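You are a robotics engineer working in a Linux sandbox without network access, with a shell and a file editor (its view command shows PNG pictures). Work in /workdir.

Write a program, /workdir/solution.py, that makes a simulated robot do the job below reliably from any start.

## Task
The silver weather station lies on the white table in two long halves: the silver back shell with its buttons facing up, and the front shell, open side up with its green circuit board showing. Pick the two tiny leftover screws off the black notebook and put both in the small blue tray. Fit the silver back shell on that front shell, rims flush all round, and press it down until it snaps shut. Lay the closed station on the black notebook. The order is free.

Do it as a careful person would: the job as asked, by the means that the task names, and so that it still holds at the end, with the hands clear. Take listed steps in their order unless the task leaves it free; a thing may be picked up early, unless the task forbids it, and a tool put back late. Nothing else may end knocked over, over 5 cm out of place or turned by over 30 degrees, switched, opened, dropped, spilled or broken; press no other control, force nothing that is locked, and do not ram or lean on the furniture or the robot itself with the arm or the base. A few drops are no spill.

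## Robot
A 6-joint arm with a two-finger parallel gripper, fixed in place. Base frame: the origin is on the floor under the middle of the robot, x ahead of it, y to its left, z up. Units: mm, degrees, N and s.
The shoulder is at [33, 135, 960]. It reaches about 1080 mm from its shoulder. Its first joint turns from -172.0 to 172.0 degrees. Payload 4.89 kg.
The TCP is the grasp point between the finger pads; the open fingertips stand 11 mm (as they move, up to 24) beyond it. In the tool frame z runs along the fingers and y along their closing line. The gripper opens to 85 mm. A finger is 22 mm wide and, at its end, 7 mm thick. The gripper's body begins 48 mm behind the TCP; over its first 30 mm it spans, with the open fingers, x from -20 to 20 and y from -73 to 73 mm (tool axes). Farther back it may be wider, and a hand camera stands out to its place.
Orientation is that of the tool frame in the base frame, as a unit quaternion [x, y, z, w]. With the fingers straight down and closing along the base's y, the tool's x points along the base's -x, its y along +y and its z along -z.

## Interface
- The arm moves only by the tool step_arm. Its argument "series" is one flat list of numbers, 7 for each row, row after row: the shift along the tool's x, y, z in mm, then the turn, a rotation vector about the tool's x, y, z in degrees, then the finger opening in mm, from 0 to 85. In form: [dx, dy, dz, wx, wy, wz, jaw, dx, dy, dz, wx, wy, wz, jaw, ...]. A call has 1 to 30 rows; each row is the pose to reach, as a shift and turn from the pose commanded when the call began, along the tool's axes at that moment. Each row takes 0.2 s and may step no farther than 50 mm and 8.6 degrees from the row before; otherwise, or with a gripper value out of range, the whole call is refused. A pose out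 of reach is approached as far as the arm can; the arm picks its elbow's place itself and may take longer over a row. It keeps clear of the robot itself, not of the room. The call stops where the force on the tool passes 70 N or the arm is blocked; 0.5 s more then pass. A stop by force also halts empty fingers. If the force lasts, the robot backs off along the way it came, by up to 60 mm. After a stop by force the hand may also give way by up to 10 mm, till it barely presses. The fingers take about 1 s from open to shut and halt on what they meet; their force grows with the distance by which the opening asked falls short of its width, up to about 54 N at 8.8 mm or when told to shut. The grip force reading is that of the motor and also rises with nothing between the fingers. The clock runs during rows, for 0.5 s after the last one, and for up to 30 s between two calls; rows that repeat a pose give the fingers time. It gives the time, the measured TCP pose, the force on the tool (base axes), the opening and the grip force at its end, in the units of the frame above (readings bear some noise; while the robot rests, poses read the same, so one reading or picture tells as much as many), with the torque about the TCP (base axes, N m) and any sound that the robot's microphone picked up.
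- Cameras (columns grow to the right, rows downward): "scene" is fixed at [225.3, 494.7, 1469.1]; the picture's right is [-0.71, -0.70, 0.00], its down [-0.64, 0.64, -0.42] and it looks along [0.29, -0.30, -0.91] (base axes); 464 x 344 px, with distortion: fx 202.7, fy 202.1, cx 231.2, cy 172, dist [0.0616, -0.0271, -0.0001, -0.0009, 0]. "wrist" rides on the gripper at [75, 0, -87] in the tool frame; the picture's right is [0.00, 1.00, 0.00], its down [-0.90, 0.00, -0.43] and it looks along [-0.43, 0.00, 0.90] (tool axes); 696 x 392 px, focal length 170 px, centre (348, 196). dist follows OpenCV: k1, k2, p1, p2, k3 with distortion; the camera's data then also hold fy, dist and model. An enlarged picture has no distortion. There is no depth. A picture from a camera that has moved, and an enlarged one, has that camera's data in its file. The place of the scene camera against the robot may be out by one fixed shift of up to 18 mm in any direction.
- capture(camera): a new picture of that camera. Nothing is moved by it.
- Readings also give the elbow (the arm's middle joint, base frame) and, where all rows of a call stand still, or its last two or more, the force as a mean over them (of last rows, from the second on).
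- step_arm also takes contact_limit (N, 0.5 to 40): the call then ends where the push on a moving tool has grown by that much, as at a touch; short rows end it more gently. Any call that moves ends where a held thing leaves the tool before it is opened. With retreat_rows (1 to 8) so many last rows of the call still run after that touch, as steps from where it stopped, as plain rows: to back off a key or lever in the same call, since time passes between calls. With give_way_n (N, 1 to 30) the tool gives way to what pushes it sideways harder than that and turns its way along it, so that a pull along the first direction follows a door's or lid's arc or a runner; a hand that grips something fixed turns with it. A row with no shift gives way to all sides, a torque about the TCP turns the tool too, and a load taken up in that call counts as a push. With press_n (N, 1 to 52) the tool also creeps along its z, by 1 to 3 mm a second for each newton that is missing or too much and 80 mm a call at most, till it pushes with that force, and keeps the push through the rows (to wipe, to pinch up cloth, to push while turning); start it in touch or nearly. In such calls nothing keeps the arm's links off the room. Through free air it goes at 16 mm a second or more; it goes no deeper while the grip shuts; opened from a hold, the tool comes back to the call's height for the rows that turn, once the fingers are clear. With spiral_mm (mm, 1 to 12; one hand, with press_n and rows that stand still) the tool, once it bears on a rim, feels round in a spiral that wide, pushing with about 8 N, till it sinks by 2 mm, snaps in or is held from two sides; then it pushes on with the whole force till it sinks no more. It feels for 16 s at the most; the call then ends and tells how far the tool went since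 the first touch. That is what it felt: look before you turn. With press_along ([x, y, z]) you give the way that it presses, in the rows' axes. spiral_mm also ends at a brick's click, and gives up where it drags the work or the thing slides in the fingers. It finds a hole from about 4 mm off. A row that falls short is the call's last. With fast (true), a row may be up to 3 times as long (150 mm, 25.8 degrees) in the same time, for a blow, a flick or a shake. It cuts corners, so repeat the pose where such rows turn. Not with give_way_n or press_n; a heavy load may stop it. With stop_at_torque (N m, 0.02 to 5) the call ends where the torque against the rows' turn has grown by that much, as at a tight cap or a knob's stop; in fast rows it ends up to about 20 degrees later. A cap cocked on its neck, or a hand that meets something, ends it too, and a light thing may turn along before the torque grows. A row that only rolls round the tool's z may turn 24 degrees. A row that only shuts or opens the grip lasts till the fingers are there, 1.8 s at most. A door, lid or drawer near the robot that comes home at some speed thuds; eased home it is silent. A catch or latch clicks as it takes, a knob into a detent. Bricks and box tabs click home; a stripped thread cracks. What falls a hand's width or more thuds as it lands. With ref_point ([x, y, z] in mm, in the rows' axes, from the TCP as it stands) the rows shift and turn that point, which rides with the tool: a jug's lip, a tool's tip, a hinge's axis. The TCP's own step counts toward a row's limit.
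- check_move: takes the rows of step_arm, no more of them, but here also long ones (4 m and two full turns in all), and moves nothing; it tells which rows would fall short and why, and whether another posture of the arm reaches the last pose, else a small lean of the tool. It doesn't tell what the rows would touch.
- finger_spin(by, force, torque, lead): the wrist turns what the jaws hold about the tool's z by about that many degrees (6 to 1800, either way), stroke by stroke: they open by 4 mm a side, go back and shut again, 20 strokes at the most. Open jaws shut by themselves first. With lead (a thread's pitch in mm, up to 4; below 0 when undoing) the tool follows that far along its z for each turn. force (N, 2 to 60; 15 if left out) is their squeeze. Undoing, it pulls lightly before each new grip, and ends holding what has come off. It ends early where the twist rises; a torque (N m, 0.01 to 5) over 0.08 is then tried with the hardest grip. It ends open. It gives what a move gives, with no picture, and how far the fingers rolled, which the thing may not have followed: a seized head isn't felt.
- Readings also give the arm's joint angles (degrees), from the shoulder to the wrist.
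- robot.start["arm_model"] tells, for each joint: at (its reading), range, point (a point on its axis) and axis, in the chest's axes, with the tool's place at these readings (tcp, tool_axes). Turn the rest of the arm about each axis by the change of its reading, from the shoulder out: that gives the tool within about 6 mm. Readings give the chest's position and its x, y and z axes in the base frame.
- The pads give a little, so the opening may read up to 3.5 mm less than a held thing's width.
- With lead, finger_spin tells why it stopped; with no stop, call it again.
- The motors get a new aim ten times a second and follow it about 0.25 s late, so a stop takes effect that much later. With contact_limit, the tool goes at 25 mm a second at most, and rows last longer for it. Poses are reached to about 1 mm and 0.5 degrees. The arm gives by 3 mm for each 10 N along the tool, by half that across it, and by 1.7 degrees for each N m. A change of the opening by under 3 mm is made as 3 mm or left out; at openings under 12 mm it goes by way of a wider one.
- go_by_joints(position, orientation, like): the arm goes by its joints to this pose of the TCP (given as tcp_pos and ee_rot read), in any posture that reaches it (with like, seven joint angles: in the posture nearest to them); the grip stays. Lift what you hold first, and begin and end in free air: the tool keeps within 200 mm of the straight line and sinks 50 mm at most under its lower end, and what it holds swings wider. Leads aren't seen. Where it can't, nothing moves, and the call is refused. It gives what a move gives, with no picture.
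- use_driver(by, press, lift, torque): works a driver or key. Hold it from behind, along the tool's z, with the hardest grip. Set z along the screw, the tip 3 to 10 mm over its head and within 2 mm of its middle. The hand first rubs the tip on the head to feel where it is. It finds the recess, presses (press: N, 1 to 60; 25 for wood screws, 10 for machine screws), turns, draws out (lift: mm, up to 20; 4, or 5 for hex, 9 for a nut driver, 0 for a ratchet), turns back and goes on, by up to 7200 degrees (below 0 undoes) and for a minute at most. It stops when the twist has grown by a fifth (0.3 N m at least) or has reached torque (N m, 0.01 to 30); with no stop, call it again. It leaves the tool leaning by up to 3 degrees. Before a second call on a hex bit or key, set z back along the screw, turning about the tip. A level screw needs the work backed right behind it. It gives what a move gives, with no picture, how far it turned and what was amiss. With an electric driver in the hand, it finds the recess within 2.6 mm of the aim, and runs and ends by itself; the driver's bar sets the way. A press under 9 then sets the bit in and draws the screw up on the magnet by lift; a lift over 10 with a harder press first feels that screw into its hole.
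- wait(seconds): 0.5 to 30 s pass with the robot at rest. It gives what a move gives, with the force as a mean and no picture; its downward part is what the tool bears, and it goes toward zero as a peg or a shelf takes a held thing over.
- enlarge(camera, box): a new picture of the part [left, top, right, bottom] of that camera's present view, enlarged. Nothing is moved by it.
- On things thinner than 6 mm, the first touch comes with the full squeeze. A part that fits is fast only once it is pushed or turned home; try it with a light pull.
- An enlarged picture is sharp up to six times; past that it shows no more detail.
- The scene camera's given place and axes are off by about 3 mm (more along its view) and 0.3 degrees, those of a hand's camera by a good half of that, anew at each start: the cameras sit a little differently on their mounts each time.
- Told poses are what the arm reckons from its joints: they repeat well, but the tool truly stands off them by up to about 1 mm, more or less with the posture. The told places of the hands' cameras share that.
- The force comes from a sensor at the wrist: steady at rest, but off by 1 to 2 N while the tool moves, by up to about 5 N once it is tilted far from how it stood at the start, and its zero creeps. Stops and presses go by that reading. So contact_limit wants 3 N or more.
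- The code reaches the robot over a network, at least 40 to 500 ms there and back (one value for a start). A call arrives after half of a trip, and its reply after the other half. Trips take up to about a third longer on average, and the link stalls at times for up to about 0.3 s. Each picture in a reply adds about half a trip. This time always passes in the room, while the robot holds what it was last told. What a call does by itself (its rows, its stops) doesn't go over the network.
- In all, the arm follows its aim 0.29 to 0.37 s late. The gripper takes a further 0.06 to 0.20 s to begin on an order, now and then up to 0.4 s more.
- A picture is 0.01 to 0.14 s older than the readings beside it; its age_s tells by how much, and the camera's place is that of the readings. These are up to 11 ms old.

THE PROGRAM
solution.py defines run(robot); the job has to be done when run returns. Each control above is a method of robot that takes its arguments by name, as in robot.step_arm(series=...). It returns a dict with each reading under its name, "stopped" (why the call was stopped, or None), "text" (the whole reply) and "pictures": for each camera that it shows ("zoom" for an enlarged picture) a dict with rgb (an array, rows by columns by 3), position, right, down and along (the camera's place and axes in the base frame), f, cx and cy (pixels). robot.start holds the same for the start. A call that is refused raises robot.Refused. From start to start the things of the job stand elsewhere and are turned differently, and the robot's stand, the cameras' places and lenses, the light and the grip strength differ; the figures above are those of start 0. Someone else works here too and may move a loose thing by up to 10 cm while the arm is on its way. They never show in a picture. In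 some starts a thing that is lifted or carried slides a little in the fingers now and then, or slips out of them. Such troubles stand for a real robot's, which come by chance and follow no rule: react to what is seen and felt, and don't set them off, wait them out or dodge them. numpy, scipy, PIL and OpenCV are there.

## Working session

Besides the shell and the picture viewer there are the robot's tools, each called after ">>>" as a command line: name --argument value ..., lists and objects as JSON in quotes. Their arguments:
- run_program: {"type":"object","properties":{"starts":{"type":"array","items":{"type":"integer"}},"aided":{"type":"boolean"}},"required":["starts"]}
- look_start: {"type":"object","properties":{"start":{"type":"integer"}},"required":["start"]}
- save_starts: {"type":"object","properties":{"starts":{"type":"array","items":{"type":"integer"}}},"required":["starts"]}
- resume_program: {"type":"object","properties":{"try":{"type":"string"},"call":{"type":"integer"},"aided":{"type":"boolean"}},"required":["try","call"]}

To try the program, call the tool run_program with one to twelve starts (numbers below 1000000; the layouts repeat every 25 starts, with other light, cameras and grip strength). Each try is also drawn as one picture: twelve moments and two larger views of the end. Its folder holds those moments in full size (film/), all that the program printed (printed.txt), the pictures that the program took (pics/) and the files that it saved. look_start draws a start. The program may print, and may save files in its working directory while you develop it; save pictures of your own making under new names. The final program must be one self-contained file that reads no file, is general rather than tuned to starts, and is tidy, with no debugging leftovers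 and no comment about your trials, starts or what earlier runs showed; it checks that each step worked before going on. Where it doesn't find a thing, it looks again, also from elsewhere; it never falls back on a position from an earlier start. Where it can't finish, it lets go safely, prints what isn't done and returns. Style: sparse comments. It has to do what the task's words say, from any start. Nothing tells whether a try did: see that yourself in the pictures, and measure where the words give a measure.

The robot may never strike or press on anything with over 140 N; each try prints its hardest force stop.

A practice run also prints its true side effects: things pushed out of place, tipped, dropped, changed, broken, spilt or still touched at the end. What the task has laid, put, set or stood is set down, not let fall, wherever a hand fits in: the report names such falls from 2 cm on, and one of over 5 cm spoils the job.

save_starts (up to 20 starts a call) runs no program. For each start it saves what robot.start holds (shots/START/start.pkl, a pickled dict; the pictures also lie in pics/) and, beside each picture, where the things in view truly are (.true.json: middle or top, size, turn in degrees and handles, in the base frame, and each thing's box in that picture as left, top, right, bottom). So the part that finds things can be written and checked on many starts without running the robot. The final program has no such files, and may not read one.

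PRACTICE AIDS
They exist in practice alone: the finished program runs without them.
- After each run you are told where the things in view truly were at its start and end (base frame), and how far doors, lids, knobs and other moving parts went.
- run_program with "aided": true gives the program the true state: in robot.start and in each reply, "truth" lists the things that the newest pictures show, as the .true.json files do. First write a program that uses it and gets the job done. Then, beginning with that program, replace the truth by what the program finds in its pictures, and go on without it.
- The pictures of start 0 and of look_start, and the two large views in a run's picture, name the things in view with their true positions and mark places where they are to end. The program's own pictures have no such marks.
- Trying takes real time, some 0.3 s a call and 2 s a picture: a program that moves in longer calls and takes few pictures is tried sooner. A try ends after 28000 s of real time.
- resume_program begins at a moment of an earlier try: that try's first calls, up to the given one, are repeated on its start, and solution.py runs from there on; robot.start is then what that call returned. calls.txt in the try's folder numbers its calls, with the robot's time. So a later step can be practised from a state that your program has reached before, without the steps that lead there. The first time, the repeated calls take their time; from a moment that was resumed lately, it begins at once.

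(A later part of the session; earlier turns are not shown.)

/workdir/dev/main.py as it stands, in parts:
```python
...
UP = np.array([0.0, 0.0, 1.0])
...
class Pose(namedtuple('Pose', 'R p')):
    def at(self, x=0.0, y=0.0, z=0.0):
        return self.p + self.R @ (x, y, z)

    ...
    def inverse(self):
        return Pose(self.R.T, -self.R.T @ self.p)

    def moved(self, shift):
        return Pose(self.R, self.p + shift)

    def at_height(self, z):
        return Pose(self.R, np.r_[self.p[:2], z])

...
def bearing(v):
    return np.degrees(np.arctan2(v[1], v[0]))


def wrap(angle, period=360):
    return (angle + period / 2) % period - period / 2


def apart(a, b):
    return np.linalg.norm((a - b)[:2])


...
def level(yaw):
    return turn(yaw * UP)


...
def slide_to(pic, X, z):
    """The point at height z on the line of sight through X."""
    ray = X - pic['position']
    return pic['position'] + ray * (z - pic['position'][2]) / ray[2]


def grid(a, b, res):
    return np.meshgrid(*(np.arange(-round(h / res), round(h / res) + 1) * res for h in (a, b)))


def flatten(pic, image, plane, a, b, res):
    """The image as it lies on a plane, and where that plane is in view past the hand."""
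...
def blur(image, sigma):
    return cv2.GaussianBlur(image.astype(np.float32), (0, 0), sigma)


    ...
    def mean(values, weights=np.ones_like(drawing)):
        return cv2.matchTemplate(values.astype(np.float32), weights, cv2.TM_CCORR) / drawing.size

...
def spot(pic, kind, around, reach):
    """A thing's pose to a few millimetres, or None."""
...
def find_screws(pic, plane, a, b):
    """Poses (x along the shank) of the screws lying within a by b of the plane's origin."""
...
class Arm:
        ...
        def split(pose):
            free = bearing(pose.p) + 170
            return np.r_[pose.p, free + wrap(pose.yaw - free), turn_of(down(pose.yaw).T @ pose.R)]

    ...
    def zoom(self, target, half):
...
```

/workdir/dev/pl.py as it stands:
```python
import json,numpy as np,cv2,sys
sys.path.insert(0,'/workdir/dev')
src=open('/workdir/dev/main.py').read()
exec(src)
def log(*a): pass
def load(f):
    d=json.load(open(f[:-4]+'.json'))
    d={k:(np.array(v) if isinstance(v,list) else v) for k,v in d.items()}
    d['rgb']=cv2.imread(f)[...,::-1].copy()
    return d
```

View /workdir/pics/a.png

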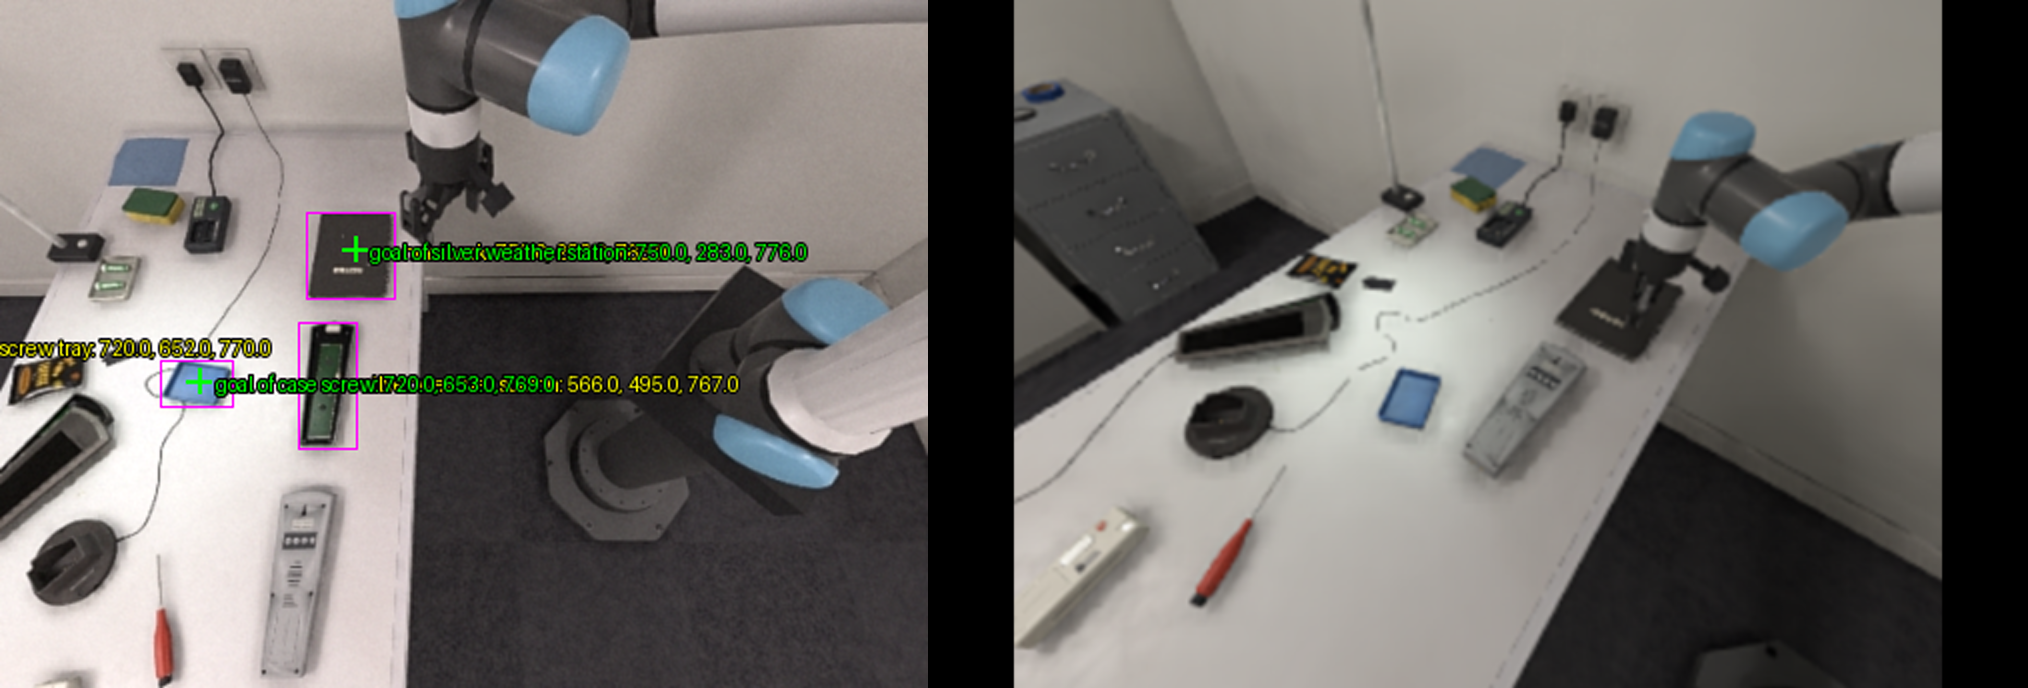

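```bash
cd /workdir && cat > dev/fs.py <<'EOF'
def disc(size):
    return cv2.getStructuringElement(cv2.MORPH_ELLIPSE, (size, size))


def find_screws2(pic, plane, a, b):
    """Poses (x along the shank) of the screws within a by b of the plane's origin: lone specks of sharp detail."""
    res, margin = 0.25, 10
    red = np.log(pic['rgb'][..., 0].astype(np.float32) + 20)
    flat, seen = flatten(pic, red, plane, a + margin, b + margin, res)
    x, y = grid(a + margin, b + margin, res)
    edges = cv2.morphologyEx(blur(flat, 1.0), cv2.MORPH_GRADIENT, disc(5))
    strongest = cv2.dilate(edges, np.ones((33, 33), np.uint8))
    sharp = edges > np.maximum(0.3 * strongest, 0.12)
    labels, _ = ndimage.label(cv2.dilate(sharp.astype(np.uint8), disc(7)))
    screws = []
    for label, part in enumerate(ndimage.find_objects(labels), 1):
        group = (labels[part] == label) & sharp[part]
        if not 10 < group.sum() * res ** 2 < 70 or not seen[part].all() or edges[part][group].max() < 0.25:
            continue
        points = np.c_[x[part][group], y[part][group]]
        axes = np.linalg.svd(points - points.mean(0), full_matrices=False)[2]
        spread = points @ axes.T
        length, width = np.ptp(spread, axis=0)
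        middle = (spread.min(0) + spread.max(0)) / 2 @ axes
        if 5 < length < 14 and 2 < width < 7.5 and abs(middle[0]) < a and abs(middle[1]) < b:
            screws.append(Pose(plane.R @ level(bearing(axes[0])), plane.at(*middle)))
            INFO.append((round(length,1), round(width,1), round(group.sum()*res**2), round(float(edges[part][group].max()),2)))
    return screws
from scipy import ndimage
INFO=[]
EOF
cat > dev/t4.py <<'EOF'
exec(open('/workdir/dev/pl.py').read()); exec(open('/workdir/dev/fs.py').read())
import glob,re
# classify zoom pictures by f: hover 1020, tray ~789, notebook ~394
for d in sorted(glob.glob('runs/018_start*'))+['runs/013_start1']:
    L=open(d+'/log.txt').read()
    def last(kind):
        m=re.findall(r'spot %s \[.*?\] \[(.*?)\] ypr\[ *([-\d.]+)'%kind,L)[-1]
        return Pose(level(float(m[1])),np.array(m[0].split(),float))
    tray,book=last('tray'),last('notebook')
    print(d)
    for f in sorted(glob.glob(d+'/pics/*zoom.png')):
        j=json.load(open(f[:-4]+'.json')); ff=j['f']/np.array(json.load(open(d+'/pics/000_wrist.json'))['f']); half=348/ff
        if 55<half<60: kind='hover'
        elif 72<half<78: kind='tray'
        elif 145<half<155: kind='book'
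        else: continue
        p=load(f); INFO.clear()
        if kind=='hover':
            c=slide_to(p,p['position']+p['along']+(348-p['cx'])/p['f']*p['right']+(196-p['cy'])/p['f']*p['down'],774.5)
            pl,a,b=Pose(level(bearing(-p['along'])),c),15,12
        elif kind=='tray': pl,a,b=tray.at_height(765),42,32
        else: pl,a,b=book.moved(1.5*UP),103,76
        o=find_screws(p,pl,a,b); n=find_screws2(p,pl,a,b)
        fm=lambda S:[(*(pl.inverse().at(*s.p))[:2].round(1).tolist(),round(wrap(s.yaw-pl.yaw,180))) for s in S]
        print('  ',f[-12:-9],kind,'old',fm(o),'new',fm(n),[tuple(map(float,i)) for i in INFO])
EOF
python3 dev/t4.py
```

```text
runs/018_start0
   078 tray old [] new [] []
   085 book old [(-35.6, -27.8, -74), (34.5, 32.4, -78), (90.1, 69.0, -19), (16.5, 70.3, 2)] new [(-35.6, -27.7, -75), (34.5, 32.3, -78), (83.8, 69.5, 85)] [(9.3, 4.5, 28.0, 0.91), (9.8, 4.3, 30.0, 0.99), (9.1, 3.6, 20.0, 0.9)]
   089 hover old [(-0.1, -0.2, -2)] new [(0.1, -0.1, -1)] [(8.8, 3.8, 22.0, 1.3)]
   118 tray old [(-7.6, 4.6, -19)] new [(-7.6, 4.6, -16)] [(9.1, 3.3, 19.0, 1.26)]
   125 book old [(34.6, 32.4, -78), (90.1, 68.8, -17)] new [(34.6, 32.4, -78), (84.3, 69.5, 86)] [(9.6, 4.3, 27.0, 1.11), (9.5, 4.4, 23.0, 0.82)]
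   129 hover old [(0.1, 0.2, 3)] new [(0.7, 0.3, 2)] [(9.5, 3.8, 22.0, 1.24)]
   136 hover old [(-0.4, -2.2, 2)] new [(0.4, -2.2, 1)] [(9.8, 3.8, 23.0, 1.32)]
   164 tray old [(-8.8, 1.2, -3)] new [(17.9, 0.3, 11), (-9.2, 1.2, -1)] [(10.0, 3.0, 22.0, 1.17), (9.5, 3.0, 20.0, 1.25)]
   175 tray old [(-8.8, 1.0, -3)] new [(18.2, 0.1, 10), (-8.8, 0.9, -1)] [(10.2, 3.1, 21.0, 1.2), (9.0, 3.0, 20.0, 1.23)]
   182 book old [(87.2, 70.5, 0)] new [(83.6, 69.1, 86)] [(9.3, 4.3, 21.0, 0.92)]
   185 hover old [] new [] []
   196 tray old [(-8.9, 0.8, -3)] new [(17.8, 0.0, 10), (-9.4, 0.9, -1)] [(10.1, 3.0, 21.0, 1.21), (9.8, 3.0, 20.0, 1.25)]
   203 book old [(89.7, 69.0, -17), (16.0, 70.4, -2), (27.7, 70.2, -1)] new [(75.9, 69.5, 84), (83.5, 69.5, 85)] [(9.6, 4.4, 24.0, 0.69), (9.1, 4.0, 20.0, 0.96)]
   206 hover old [] new [] []
   217 tray old [(-9.0, 1.1, -4)] new [(17.7, 0.2, 10), (-9.3, 1.1, -2)] [(10.0, 2.8, 21.0, 1.21), (9.0, 3.0, 21.0, 1.19)]
   223 book old [(89.6, 68.7, -20)] new [(83.4, 69.2, 86), (35.0, 71.2, 84)] [(9.3, 3.6, 20.0, 0.95), (5.4, 5.5, 15.0, 0.96)]
   227 hover old [] new [] []
   237 tray old [(-8.6, 1.0, -2)] new [(18.2, 0.3, 10), (-8.9, 1.1, -1)] [(10.3, 3.0, 21.0, 1.19), (8.8, 3.2, 20.0, 1.23)]
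   244 book old [(89.6, 68.6, -18)] new [(83.3, 69.1, 86)] [(9.3, 3.7, 20.0, 1.0)]
   247 hover old [] new [] []
   258 tray old [(-8.8, 1.0, -2)] new [(18.0, 0.2, 9), (-9.0, 1.1, -1)] [(10.1, 3.0, 21.0, 1.18), (9.0, 3.2, 20.0, 1.22)]
   264 book old [(89.6, 68.8, -19)] new [(83.7, 69.4, 86)] [(9.3, 4.1, 21.0, 0.94)]
   268 hover old [] new [] []
runs/018_start18
   117 tray old [] new [] []
   124 book old [(-35.5, -28.2, -73), (35.3, 32.6, -77), (90.9, 69.3, -17)] new [(-35.6, -28.2, -75), (35.2, 32.5, -77)] [(9.3, 4.4, 27.0, 1.01), (9.3, 4.1, 24.0, 1.24)]
   128 hover old [(-0.9, -0.7, -3)] new [(-0.1, -0.7, -3)] [(9.8, 3.8, 23.0, 1.49)]
   161 tray old [(-2.2, -9.7, 17)] new [(-4.5, -10.5, 18)] [(13.3, 3.9, 29.0, 0.87)]
   168 book old [(35.2, 32.5, -79)] new [(35.2, 32.5, -78), (76.3, 70.1, 81), (84.4, 70.0, 84), (0.3, 71.8, -1), (11.8, 71.7, -85), (28.2, 71.7, -89), (20.3, 71.8, -86)] [(9.8, 4.2, 25.0, 1.34), (9.1, 3.5, 18.0, 1.12), (9.1, 3.8, 19.0, 1.29), (13.5, 5.6, 41.0, 1.27), (5.6, 5.9, 19.0, 1.23), (5.5, 4.0, 16.0, 1.28), (5.4, 4.3, 17.0, 1.26)]
   171 hover old [(-1.8, -0.0, 4)] new [(-1.3, -0.0, 3)] [(9.5, 3.8, 24.0, 1.38)]
   178 hover old [(-0.4, 2.1, -9)] new [(-0.3, 2.1, -8)] [(8.9, 3.8, 24.0, 1.26)]
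   210 tray old [(-2.2, -9.5, 19), (23.7, 1.8, 16)] new [(-4.4, -10.3, 18), (22.7, 1.4, 17)] [(13.2, 3.7, 30.0, 0.78), (10.8, 3.8, 27.0, 1.07)]
runs/018_start2
   222 tray old [] new [] []
   228 book old [(-37.1, -27.4, -75), (33.8, 33.2, -75), (90.2, 71.4, -9), (7.4, 71.6, 0), (15.6, 71.3, 3)] new [(-37.1, -27.4, -75), (33.7, 33.1, -75)] [(10.5, 5.2, 38.0, 0.68), (10.1, 4.7, 30.0, 0.98)]
   232 hover old [(-0.5, -0.8, 0)] new [(-0.5, -0.8, 0)] [(9.0, 4.0, 24.0, 1.36)]
   256 tray old [(-11.1, -1.9, -3)] new [(-11.1, -2.0, -2)] [(9.3, 3.8, 27.0, 1.21)]
   263 book old [(33.9, 33.3, -79), (75.6, 71.7, 1), (90.4, 71.8, -11)] new [(33.8, 33.2, -79)] [(10.2, 4.8, 32.0, 0.87)]
   266 hover old [(-1.6, 0.6, 5)] new [(-1.1, 0.7, 5)] [(9.5, 3.8, 25.0, 1.34)]
   272 hover old [(-2.1, 3.9, 10)] new [(-1.6, 4.1, 9)] [(10.0, 3.9, 24.0, 1.47)]
   275 hover old [(0.0, -0.1, -1)] new [(0.6, -0.0, -2)] [(9.8, 3.8, 25.0, 1.42)]
   299 tray old [(-12.0, -1.0, -1), (16.5, 5.0, -37)] new [(-12.0, -1.2, -1), (16.4, 5.0, -37)] [(9.5, 3.8, 27.0, 1.15), (9.9, 3.8, 28.0, 1.19)]
runs/018_start3
   111 tray old [] new [] []
   118 book old [(-35.0, -26.9, -75), (35.0, 32.8, -78)] new [(-35.1, -26.9, -76), (34.8, 32.7, -77)] [(10.0, 5.0, 35.0, 0.66), (9.8, 4.6, 31.0, 0.97)]
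   122 hover old [(0.5, -0.2, 1)] new [(1.0, -0.1, 0)] [(9.5, 3.8, 23.0, 1.36)]
   142 tray old [] new [] []
   149 book old [(35.2, 32.9, -77)] new [(35.1, 32.8, -77), (84.4, 69.6, 87), (76.3, 69.6, 85)] [(9.9, 4.7, 31.0, 0.84), (9.8, 4.0, 25.0, 0.69), (9.4, 3.6, 23.0, 0.64)]
   152 hover old [(0.7, -0.4, 2)] new [(1.2, -0.3, 2)] [(9.5, 3.6, 23.0, 1.37)]
   179 tray old [(-8.2, -0.9, 64)] new [(-8.1, -0.7, 64)] [(9.1, 3.7, 25.0, 0.98)]
   185 book old [(-8.5, 70.8, -2)] new [] []
   189 hover old [] new [] []
   199 tray old [(-8.1, -0.9, 63)] new [(-8.0, -0.7, 64)] [(9.4, 3.7, 26.0, 0.97)]
   205 book old [] new [(76.8, 69.4, 85), (84.9, 69.5, 86)] [(9.4, 4.0, 23.0, 0.64), (9.6, 5.1, 27.0, 0.63)]
   215 tray old [(-7.9, -0.8, 63)] new [(-7.8, -0.5, 64)] [(9.1, 3.7, 25.0, 0.93)]
   221 book old [] new [(77.1, 69.5, 84), (84.7, 69.5, 86)] [(9.6, 5.0, 22.0, 0.65), (9.5, 4.6, 25.0, 0.63)]
   231 tray old [(-8.2, -0.9, 63)] new [(-8.1, -0.7, 64)] [(9.1, 3.7, 25.0, 0.98)]
   238 book old [] new [(69.2, 69.2, 84), (76.8, 69.4, 85), (84.6, 69.3, 86)] [(9.6, 5.1, 23.0, 0.51), (9.8, 4.0, 25.0, 0.6), (9.6, 4.0, 26.0, 0.65)]
   247 tray old [(-8.1, -0.7, 63)] new [(-8.0, -0.6, 64)] [(8.9, 3.4, 24.0, 1.05)]
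   254 book old [] new [(69.2, 69.7, 84), (76.4, 69.7, 85), (85.3, 69.7, 86)] [(9.6, 4.6, 22.0, 0.55), (9.6, 3.4, 21.0, 0.67), (9.5, 5.9, 26.0, 0.66)]
runs/018_start4
   213 tray old [] new [] []
   220 book old [(-35.1, -26.1, -75), (34.8, 34.0, -78), (90.9, 71.7, -8)] new [(-35.1, -26.1, -75), (34.8, 34.0, -78), (76.1, 71.1, 83), (84.0, 71.3, 85), (4.2, 72.5, -69), (12.2, 73.0, -90), (28.4, 73.0, -85), (36.4, 73.0, -85), (45.0, 73.0, -84), (20.5, 73.0, -85)] [(8.9, 4.0, 24.0, 1.26), (9.3, 3.7, 23.0, 1.33), (9.3, 3.4, 18.0, 1.08), (9.1, 3.7, 19.0, 1.17), (5.9, 5.5, 19.0, 1.25), (5.5, 5.5, 19.0, 1.29), (5.6, 4.3, 16.0, 1.27), (5.6, 3.6, 15.0, 1.14), (5.6, 6.5, 15.0, 0.97), (5.4, 4.3, 17.0, 1.33)]
   223 hover old [(0.1, -0.8, 1)] new [(0.7, -0.8, 0)] [(9.5, 3.5, 22.0, 1.44)]
   249 tray old [(-10.7, -1.1, -77)] new [(-10.8, -0.9, -77)] [(9.8, 3.3, 23.0, 1.17)]
   255 book old [(34.9, 34.0, -80)] new [(34.9, 33.9, -79)] [(9.5, 3.9, 24.0, 1.27)]
   259 hover old [(0.1, -1.0, 4)] new [(0.7, -0.9, 3)] [(9.5, 3.6, 23.0, 1.35)]
   284 tray old [(-10.7, -1.1, -74), (12.4, -0.5, -66)] new [(-10.8, -0.7, -75), (12.2, -0.2, -66)] [(9.4, 3.3, 21.0, 1.19), (9.6, 3.4, 23.0, 1.23)]
runs/018_start5
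   150 tray old [] new [] []
   157 book old [(-35.3, -26.2, -71), (34.4, 33.3, -78)] new [(-35.2, -26.2, -71), (34.3, 33.2, -78)] [(9.7, 4.5, 32.0, 0.79), (9.8, 4.2, 29.0, 1.13)]
   160 hover old [(0.6, -0.1, -5)] new [(0.7, -0.1, -5)] [(9.6, 3.8, 24.0, 1.36)]
   188 tray old [] new [(-15.5, -5.3, 58)] [(8.9, 3.5, 23.0, 0.95)]
   199 tray old [] new [(-15.2, -4.9, 57)] [(9.9, 3.3, 24.0, 0.96)]
   206 book old [(34.6, 33.0, -79)] new [(34.5, 33.0, -80)] [(9.7, 4.3, 29.0, 1.02)]
   209 hover old [(0.9, -0.0, 5)] new [(1.1, 0.0, 5)] [(8.8, 3.6, 23.0, 1.33)]
   236 tray old [] new [] []
   247 tray old [] new [] []
   253 book old [] new [] []
   264 tray old [] new [] []
   271 book old [] new [] []
   281 tray old [] new [] []
   288 book old [] new [] []
   298 tray old [] new [] []
   305 book old [] new [] []
runs/013_start1
   070 tray old [] new [] []
   077 book old [(-34.8, -27.1, -73), (35.4, 33.4, -78)] new [(-34.8, -27.1, -74), (35.4, 33.3, -77)] [(9.5, 4.6, 28.0, 0.96), (9.7, 4.2, 25.0, 1.23)]
   081 hover old [(-1.1, -0.8, -4)] new [(-0.4, -0.9, -3)] [(9.8, 3.6, 23.0, 1.39)]
   107 tray old [(-11.3, -1.0, 13)] new [(-11.2, -1.0, 12)] [(9.3, 3.5, 22.0, 1.13)]
   114 book old [(35.3, 33.0, -77)] new [(35.3, 33.0, -76)] [(9.9, 4.2, 28.0, 1.07)]
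   118 hover old [(-1.7, -0.7, 3)] new [(-1.2, -0.5, 3)] [(9.3, 3.8, 23.0, 1.32)]
   132 tray old [(-11.3, -1.0, 13)] new [(-11.2, -0.9, 13)] [(9.3, 3.4, 22.0, 1.08)]
   139 book old [(33.6, 32.3, -78)] new [(33.6, 32.3, -78)] [(9.8, 4.3, 28.0, 0.98)]
   142 hover old [(-1.4, -0.2, 2)] new [(-0.9, -0.2, 2)] [(9.8, 3.8, 24.0, 1.36)]
   156 tray old [(-11.4, -0.9, 12)] new [(-11.4, -1.0, 11)] [(9.2, 3.2, 21.0, 1.17)]
   162 book old [(32.0, 30.5, -80)] new [(31.9, 30.6, -81)] [(9.8, 4.2, 27.0, 1.05)]
   166 hover old [(-1.6, -0.8, 0)] new [(-0.9, -0.6, 0)] [(9.8, 3.8, 24.0, 1.35)]
   190 tray old [(-11.2, -1.0, 12), (12.4, -1.1, 13)] new [(-11.2, -1.0, 12), (12.3, -1.1, 12)] [(9.3, 3.2, 21.0, 1.18), (9.2, 3.2, 21.0, 1.2)]
```

```bash
cd /workdir && python3 - <<'EOF'
import cv2,numpy as np,glob
fs=[f'runs/018_start5/pics/{n}' for n in ('188_zoom.png','199_zoom.png','236_zoom.png','247_zoom.png')]+['runs/018_start18/pics/161_zoom.png','runs/018_start18/pics/210_zoom.png']
I=[cv2.imread(f) for f in fs]; I=[cv2.resize(i,(696,392)) for i in I]
cv2.imwrite('pics/a.png',np.vstack([np.hstack(I[i:i+2]) for i in (0,2,4)]))
EOF
grep -n -A22 'screw \[' runs/018_start5/log.txt | cut -c1-170 | sed -n 1,70p
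```

```text
139:   screw [793.71 347.24 774.5 ] ypr[59.68  0.    0.  ]
140-     > 169.5 [792.8, 346.1, 801.8] [0.1, 0.6, 1.0] 17.6 0.2 {}   
141-     > 171.7 [792.9, 346.0, 797.6] [0.3, -0.2, 1.5] 17.6 0.1 {'contact_limit': 3} stopped in row 8: the force on the tool changed by as much as was asked; the command
142-     > 173.8 [792.9, 346.0, 797.6] [0.2, -0.4, 0.6] 3.6 15.8 {}   
143-     > 175.4 [792.7, 346.0, 804.3] [0.0, 0.8, -0.2] 3.6 15.6 {}   
144-     > 177.3 [792.9, 345.9, 819.7] [0.7, 0.2, -0.2] 3.6 15.8 {}   
145-     > 179.7 [728.7, 516.1, 819.5] [0.6, -0.4, 0.4] 3.2 15.7 {}   
146-     > 183.2 [611.6, 753.2, 820.5] [0.5, 0.3, 0.6] 3.2 15.5 {}   
147-     > 184.8 [611.7, 753.7, 808.2] [0.3, 0.1, 0.7] 3.2 16.5 {}   
148-     > 189.0 [611.7, 753.6, 790.2] [0.8, 0.4, 1.8] 3.2 16.1 {'contact_limit': 3} stopped in row 18: the force on the tool changed by as much as was asked; the command
149-     > 190.1 [612.8, 753.7, 790.9] [0.2, 0.3, 0.7] 3.2 15.2 {}   
150-     > 191.7 [612.8, 753.7, 790.9] [0.5, 0.7, 0.6] 14.0 0.1 {}   
151-     > 193.8 [612.6, 753.4, 854.9] [0.4, 0.1, 0.0] 14.0 0.1 {}   
152-find tray
153-     > 196.0 [580.3, 729.9, 952.0] [0.7, 0.3, 0.2] 85.3 0.1 {}   
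154-   spot tray [0.97, 0.96, 0.79, 0.73] [602.78 758.59 770.  ] ypr[170.   0.   0.]
155-     > 199.3 [603.9, 759.1, 886.5] [0.7, 0.1, 0.9] 85.3 0.0 {}   
156-   spot tray [0.97, 0.95, 0.78, 0.72] [602.78 758.59 770.  ] ypr[170.   0.   0.]
157-   blob 7.6 x 1.4 area 8 [-15.5  -5.6]
158-     > 201.2 [603.9, 759.1, 886.6] [0.6, 0.1, 0.8] 85.3 0.1 {}   
159-STEP clear_screws
160-find tray
161-     > 203.3 [580.1, 729.8, 951.9] [0.4, 0.7, 0.2] 85.3 0.2 {}   
--
176:   screw [702.06 354.46 774.5 ] ypr[-119.79    0.      0.  ]
177-     > 220.8 [702.0, 354.6, 800.9] [0.1, 0.3, 0.7] 18.3 0.0 {}   
178-     > 222.9 [702.1, 354.8, 797.5] [0.1, 0.8, 0.9] 18.3 0.0 {'contact_limit': 3} stopped in row 7: the force on the tool changed by as much as was asked; the commande
179-     > 224.7 [702.0, 354.8, 797.5] [0.2, 0.8, 0.6] 3.2 40.6 {}   
180-     > 226.4 [702.0, 354.7, 804.8] [0.6, 0.3, -0.1] 3.2 41.4 {}   
181-     > 228.2 [701.7, 354.5, 819.8] [0.1, 0.5, -0.1] 3.2 41.3 {}   
182-     > 230.5 [727.8, 515.6, 819.8] [0.2, -0.3, 0.0] 3.2 41.1 {}   
183-     > 233.9 [610.8, 752.7, 821.9] [0.8, 0.6, -0.1] 3.2 41.1 {}   
184-     > 235.5 [610.9, 752.7, 810.0] [0.3, 0.7, 1.0] 3.2 41.3 {}   
185-     > 239.8 [611.0, 752.9, 790.4] [0.2, 0.4, 1.0] 3.2 41.3 {'contact_limit': 3} stopped in row 18: the force on the tool changed by as much as was asked; the command
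186-     > 240.8 [610.9, 752.9, 791.8] [-0.3, 0.3, 0.9] 3.2 41.4 {}   
187-     > 242.5 [610.9, 752.9, 791.9] [-0.1, 0.7, 0.7] 14.0 0.1 {}   
188-     > 244.5 [610.7, 753.0, 855.5] [0.2, 0.6, 0.0] 14.0 0.0 {}   
189-find tray
190-     > 246.8 [579.2, 730.0, 952.3] [0.5, 0.8, -0.1] 85.3 0.0 {}   
191-   spot tray [0.97, 0.96, 0.79, 0.73] [602.78 758.59 770.  ] ypr[170.   0.   0.]
192-     > 250.0 [602.9, 759.0, 887.3] [0.1, 0.1, 0.7] 85.3 0.0 {}   
193-   spot tray [0.97, 0.95, 0.78, 0.72] [602.78 758.59 770.  ] ypr[170.   0.   0.]
194-   blob 14.7 x 4.2 area 13 [-13.7  -5.2]
195-     > 252.0 [602.9, 759.0, 887.4] [0.1, 0.2, 0.7] 85.3 0.1 {}   
196-STEP clear_screws
197-find tray
198-     > 254.0 [579.2, 729.6, 952.7] [0.3, 0.8, -0.4] 85.3 0.0 {}   
```

View /workdir/pics/a.png

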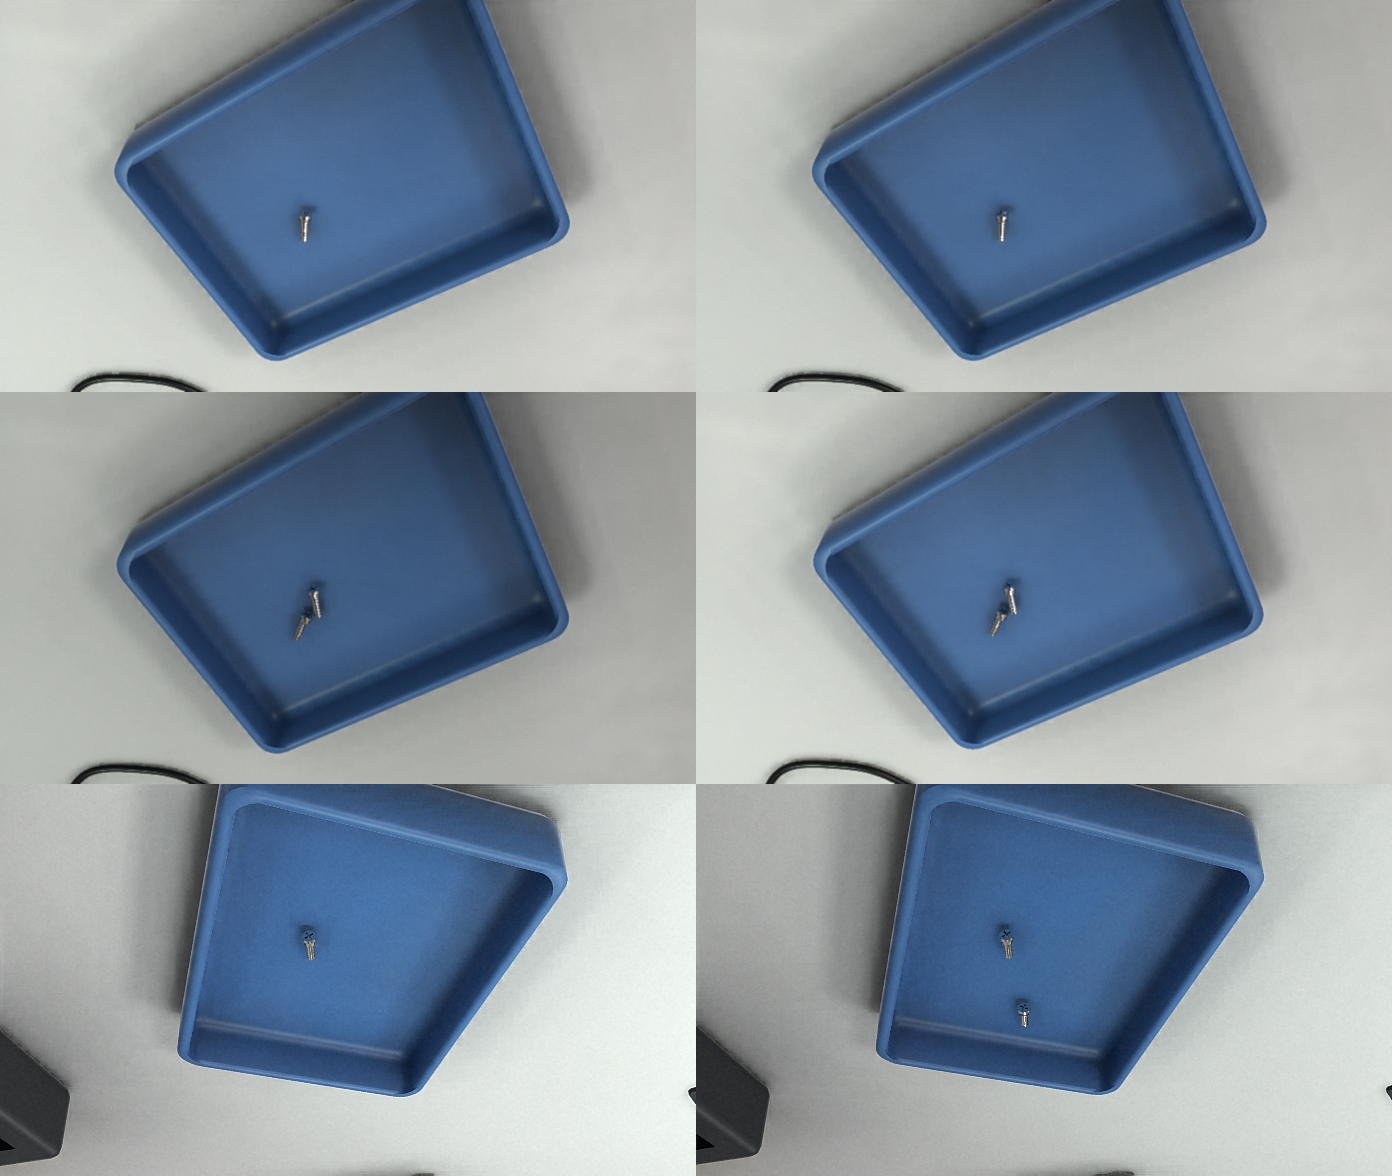

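```bash
cd /workdir && cat > dev/t5.py <<'EOF'
exec(open('/workdir/dev/pl.py').read())
import glob,re
I=[]
for d in sorted(glob.glob('runs/018_start*')):
    L=open(d+'/log.txt').read()
    m=re.findall(r'spot tray \[.*?\] \[(.*?)\] ypr\[ *([-\d.]+)',L)[-1]
    tray=Pose(level(float(m[1])),np.array(m[0].split(),float))
    fs=sorted(glob.glob(d+'/pics/*wrist.png'))
    for f in fs[1:]:
        p=load(f)
        if p['position'][2]<935:
            if apart(p['position'],tray.p)<150:
                def log(*a): print('   ',a[2])
                s=spot(p,'tray',tray.p,130); print(f,p['position'][2], None if s is None else (tray.inverse()@s).p.round(1))
                if '18/' in f or 't2/' in f: I.append(p['rgb'][...,::-1])
            else: I.append(p['rgb'][...,::-1])
while len(I)%2: I.append(I[0]*0)
cv2.imwrite('pics/a.png',np.vstack([np.hstack(I[i:i+2]) for i in range(0,len(I),2)]))
EOF
python3 dev/t5.py
```

```text
    [0.76, 0.69, 0.66, 0.67]
runs/018_start0/pics/102_wrist.png 893.2 [-4.   0.9  0. ]
    [0.91, 0.73, 0.69, 0.72]
runs/018_start0/pics/149_wrist.png 894.4 [-3.  -0.1  0. ]
    [0.79, 0.69, 0.69, 0.68]
runs/018_start18/pics/142_wrist.png 841.9 [8.9 2.2 0. ]
    [0.8, 0.71, 0.68, 0.69]
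runs/018_start18/pics/192_wrist.png 840.7 [2. 2. 0.]
    [0.69, 0.65, 0.63, 0.6]
runs/018_start2/pics/242_wrist.png 907.1 None
    [0.86, 0.75, 0.72, 0.71]
runs/018_start2/pics/284_wrist.png 907.1 [-2. -2.  0.]
    [0.85, 0.78, 0.68, 0.71]
runs/018_start3/pics/164_wrist.png 905.7 [-0.9  2.   0. ]
    [0.81, 0.69, 0.67, 0.56]
runs/018_start4/pics/234_wrist.png 906.2 [0.3 2.  0. ]
    [0.8, 0.78, 0.7, 0.67]
runs/018_start4/pics/270_wrist.png 905.8 [1.3 3.  0. ]
    [0.88, 0.86, 0.79, 0.72]
runs/018_start5/pics/173_wrist.png 892.9 [0. 1. 0.]
    [0.88, 0.86, 0.79, 0.72]
runs/018_start5/pics/221_wrist.png 894.5 [0. 1. 0.]
```

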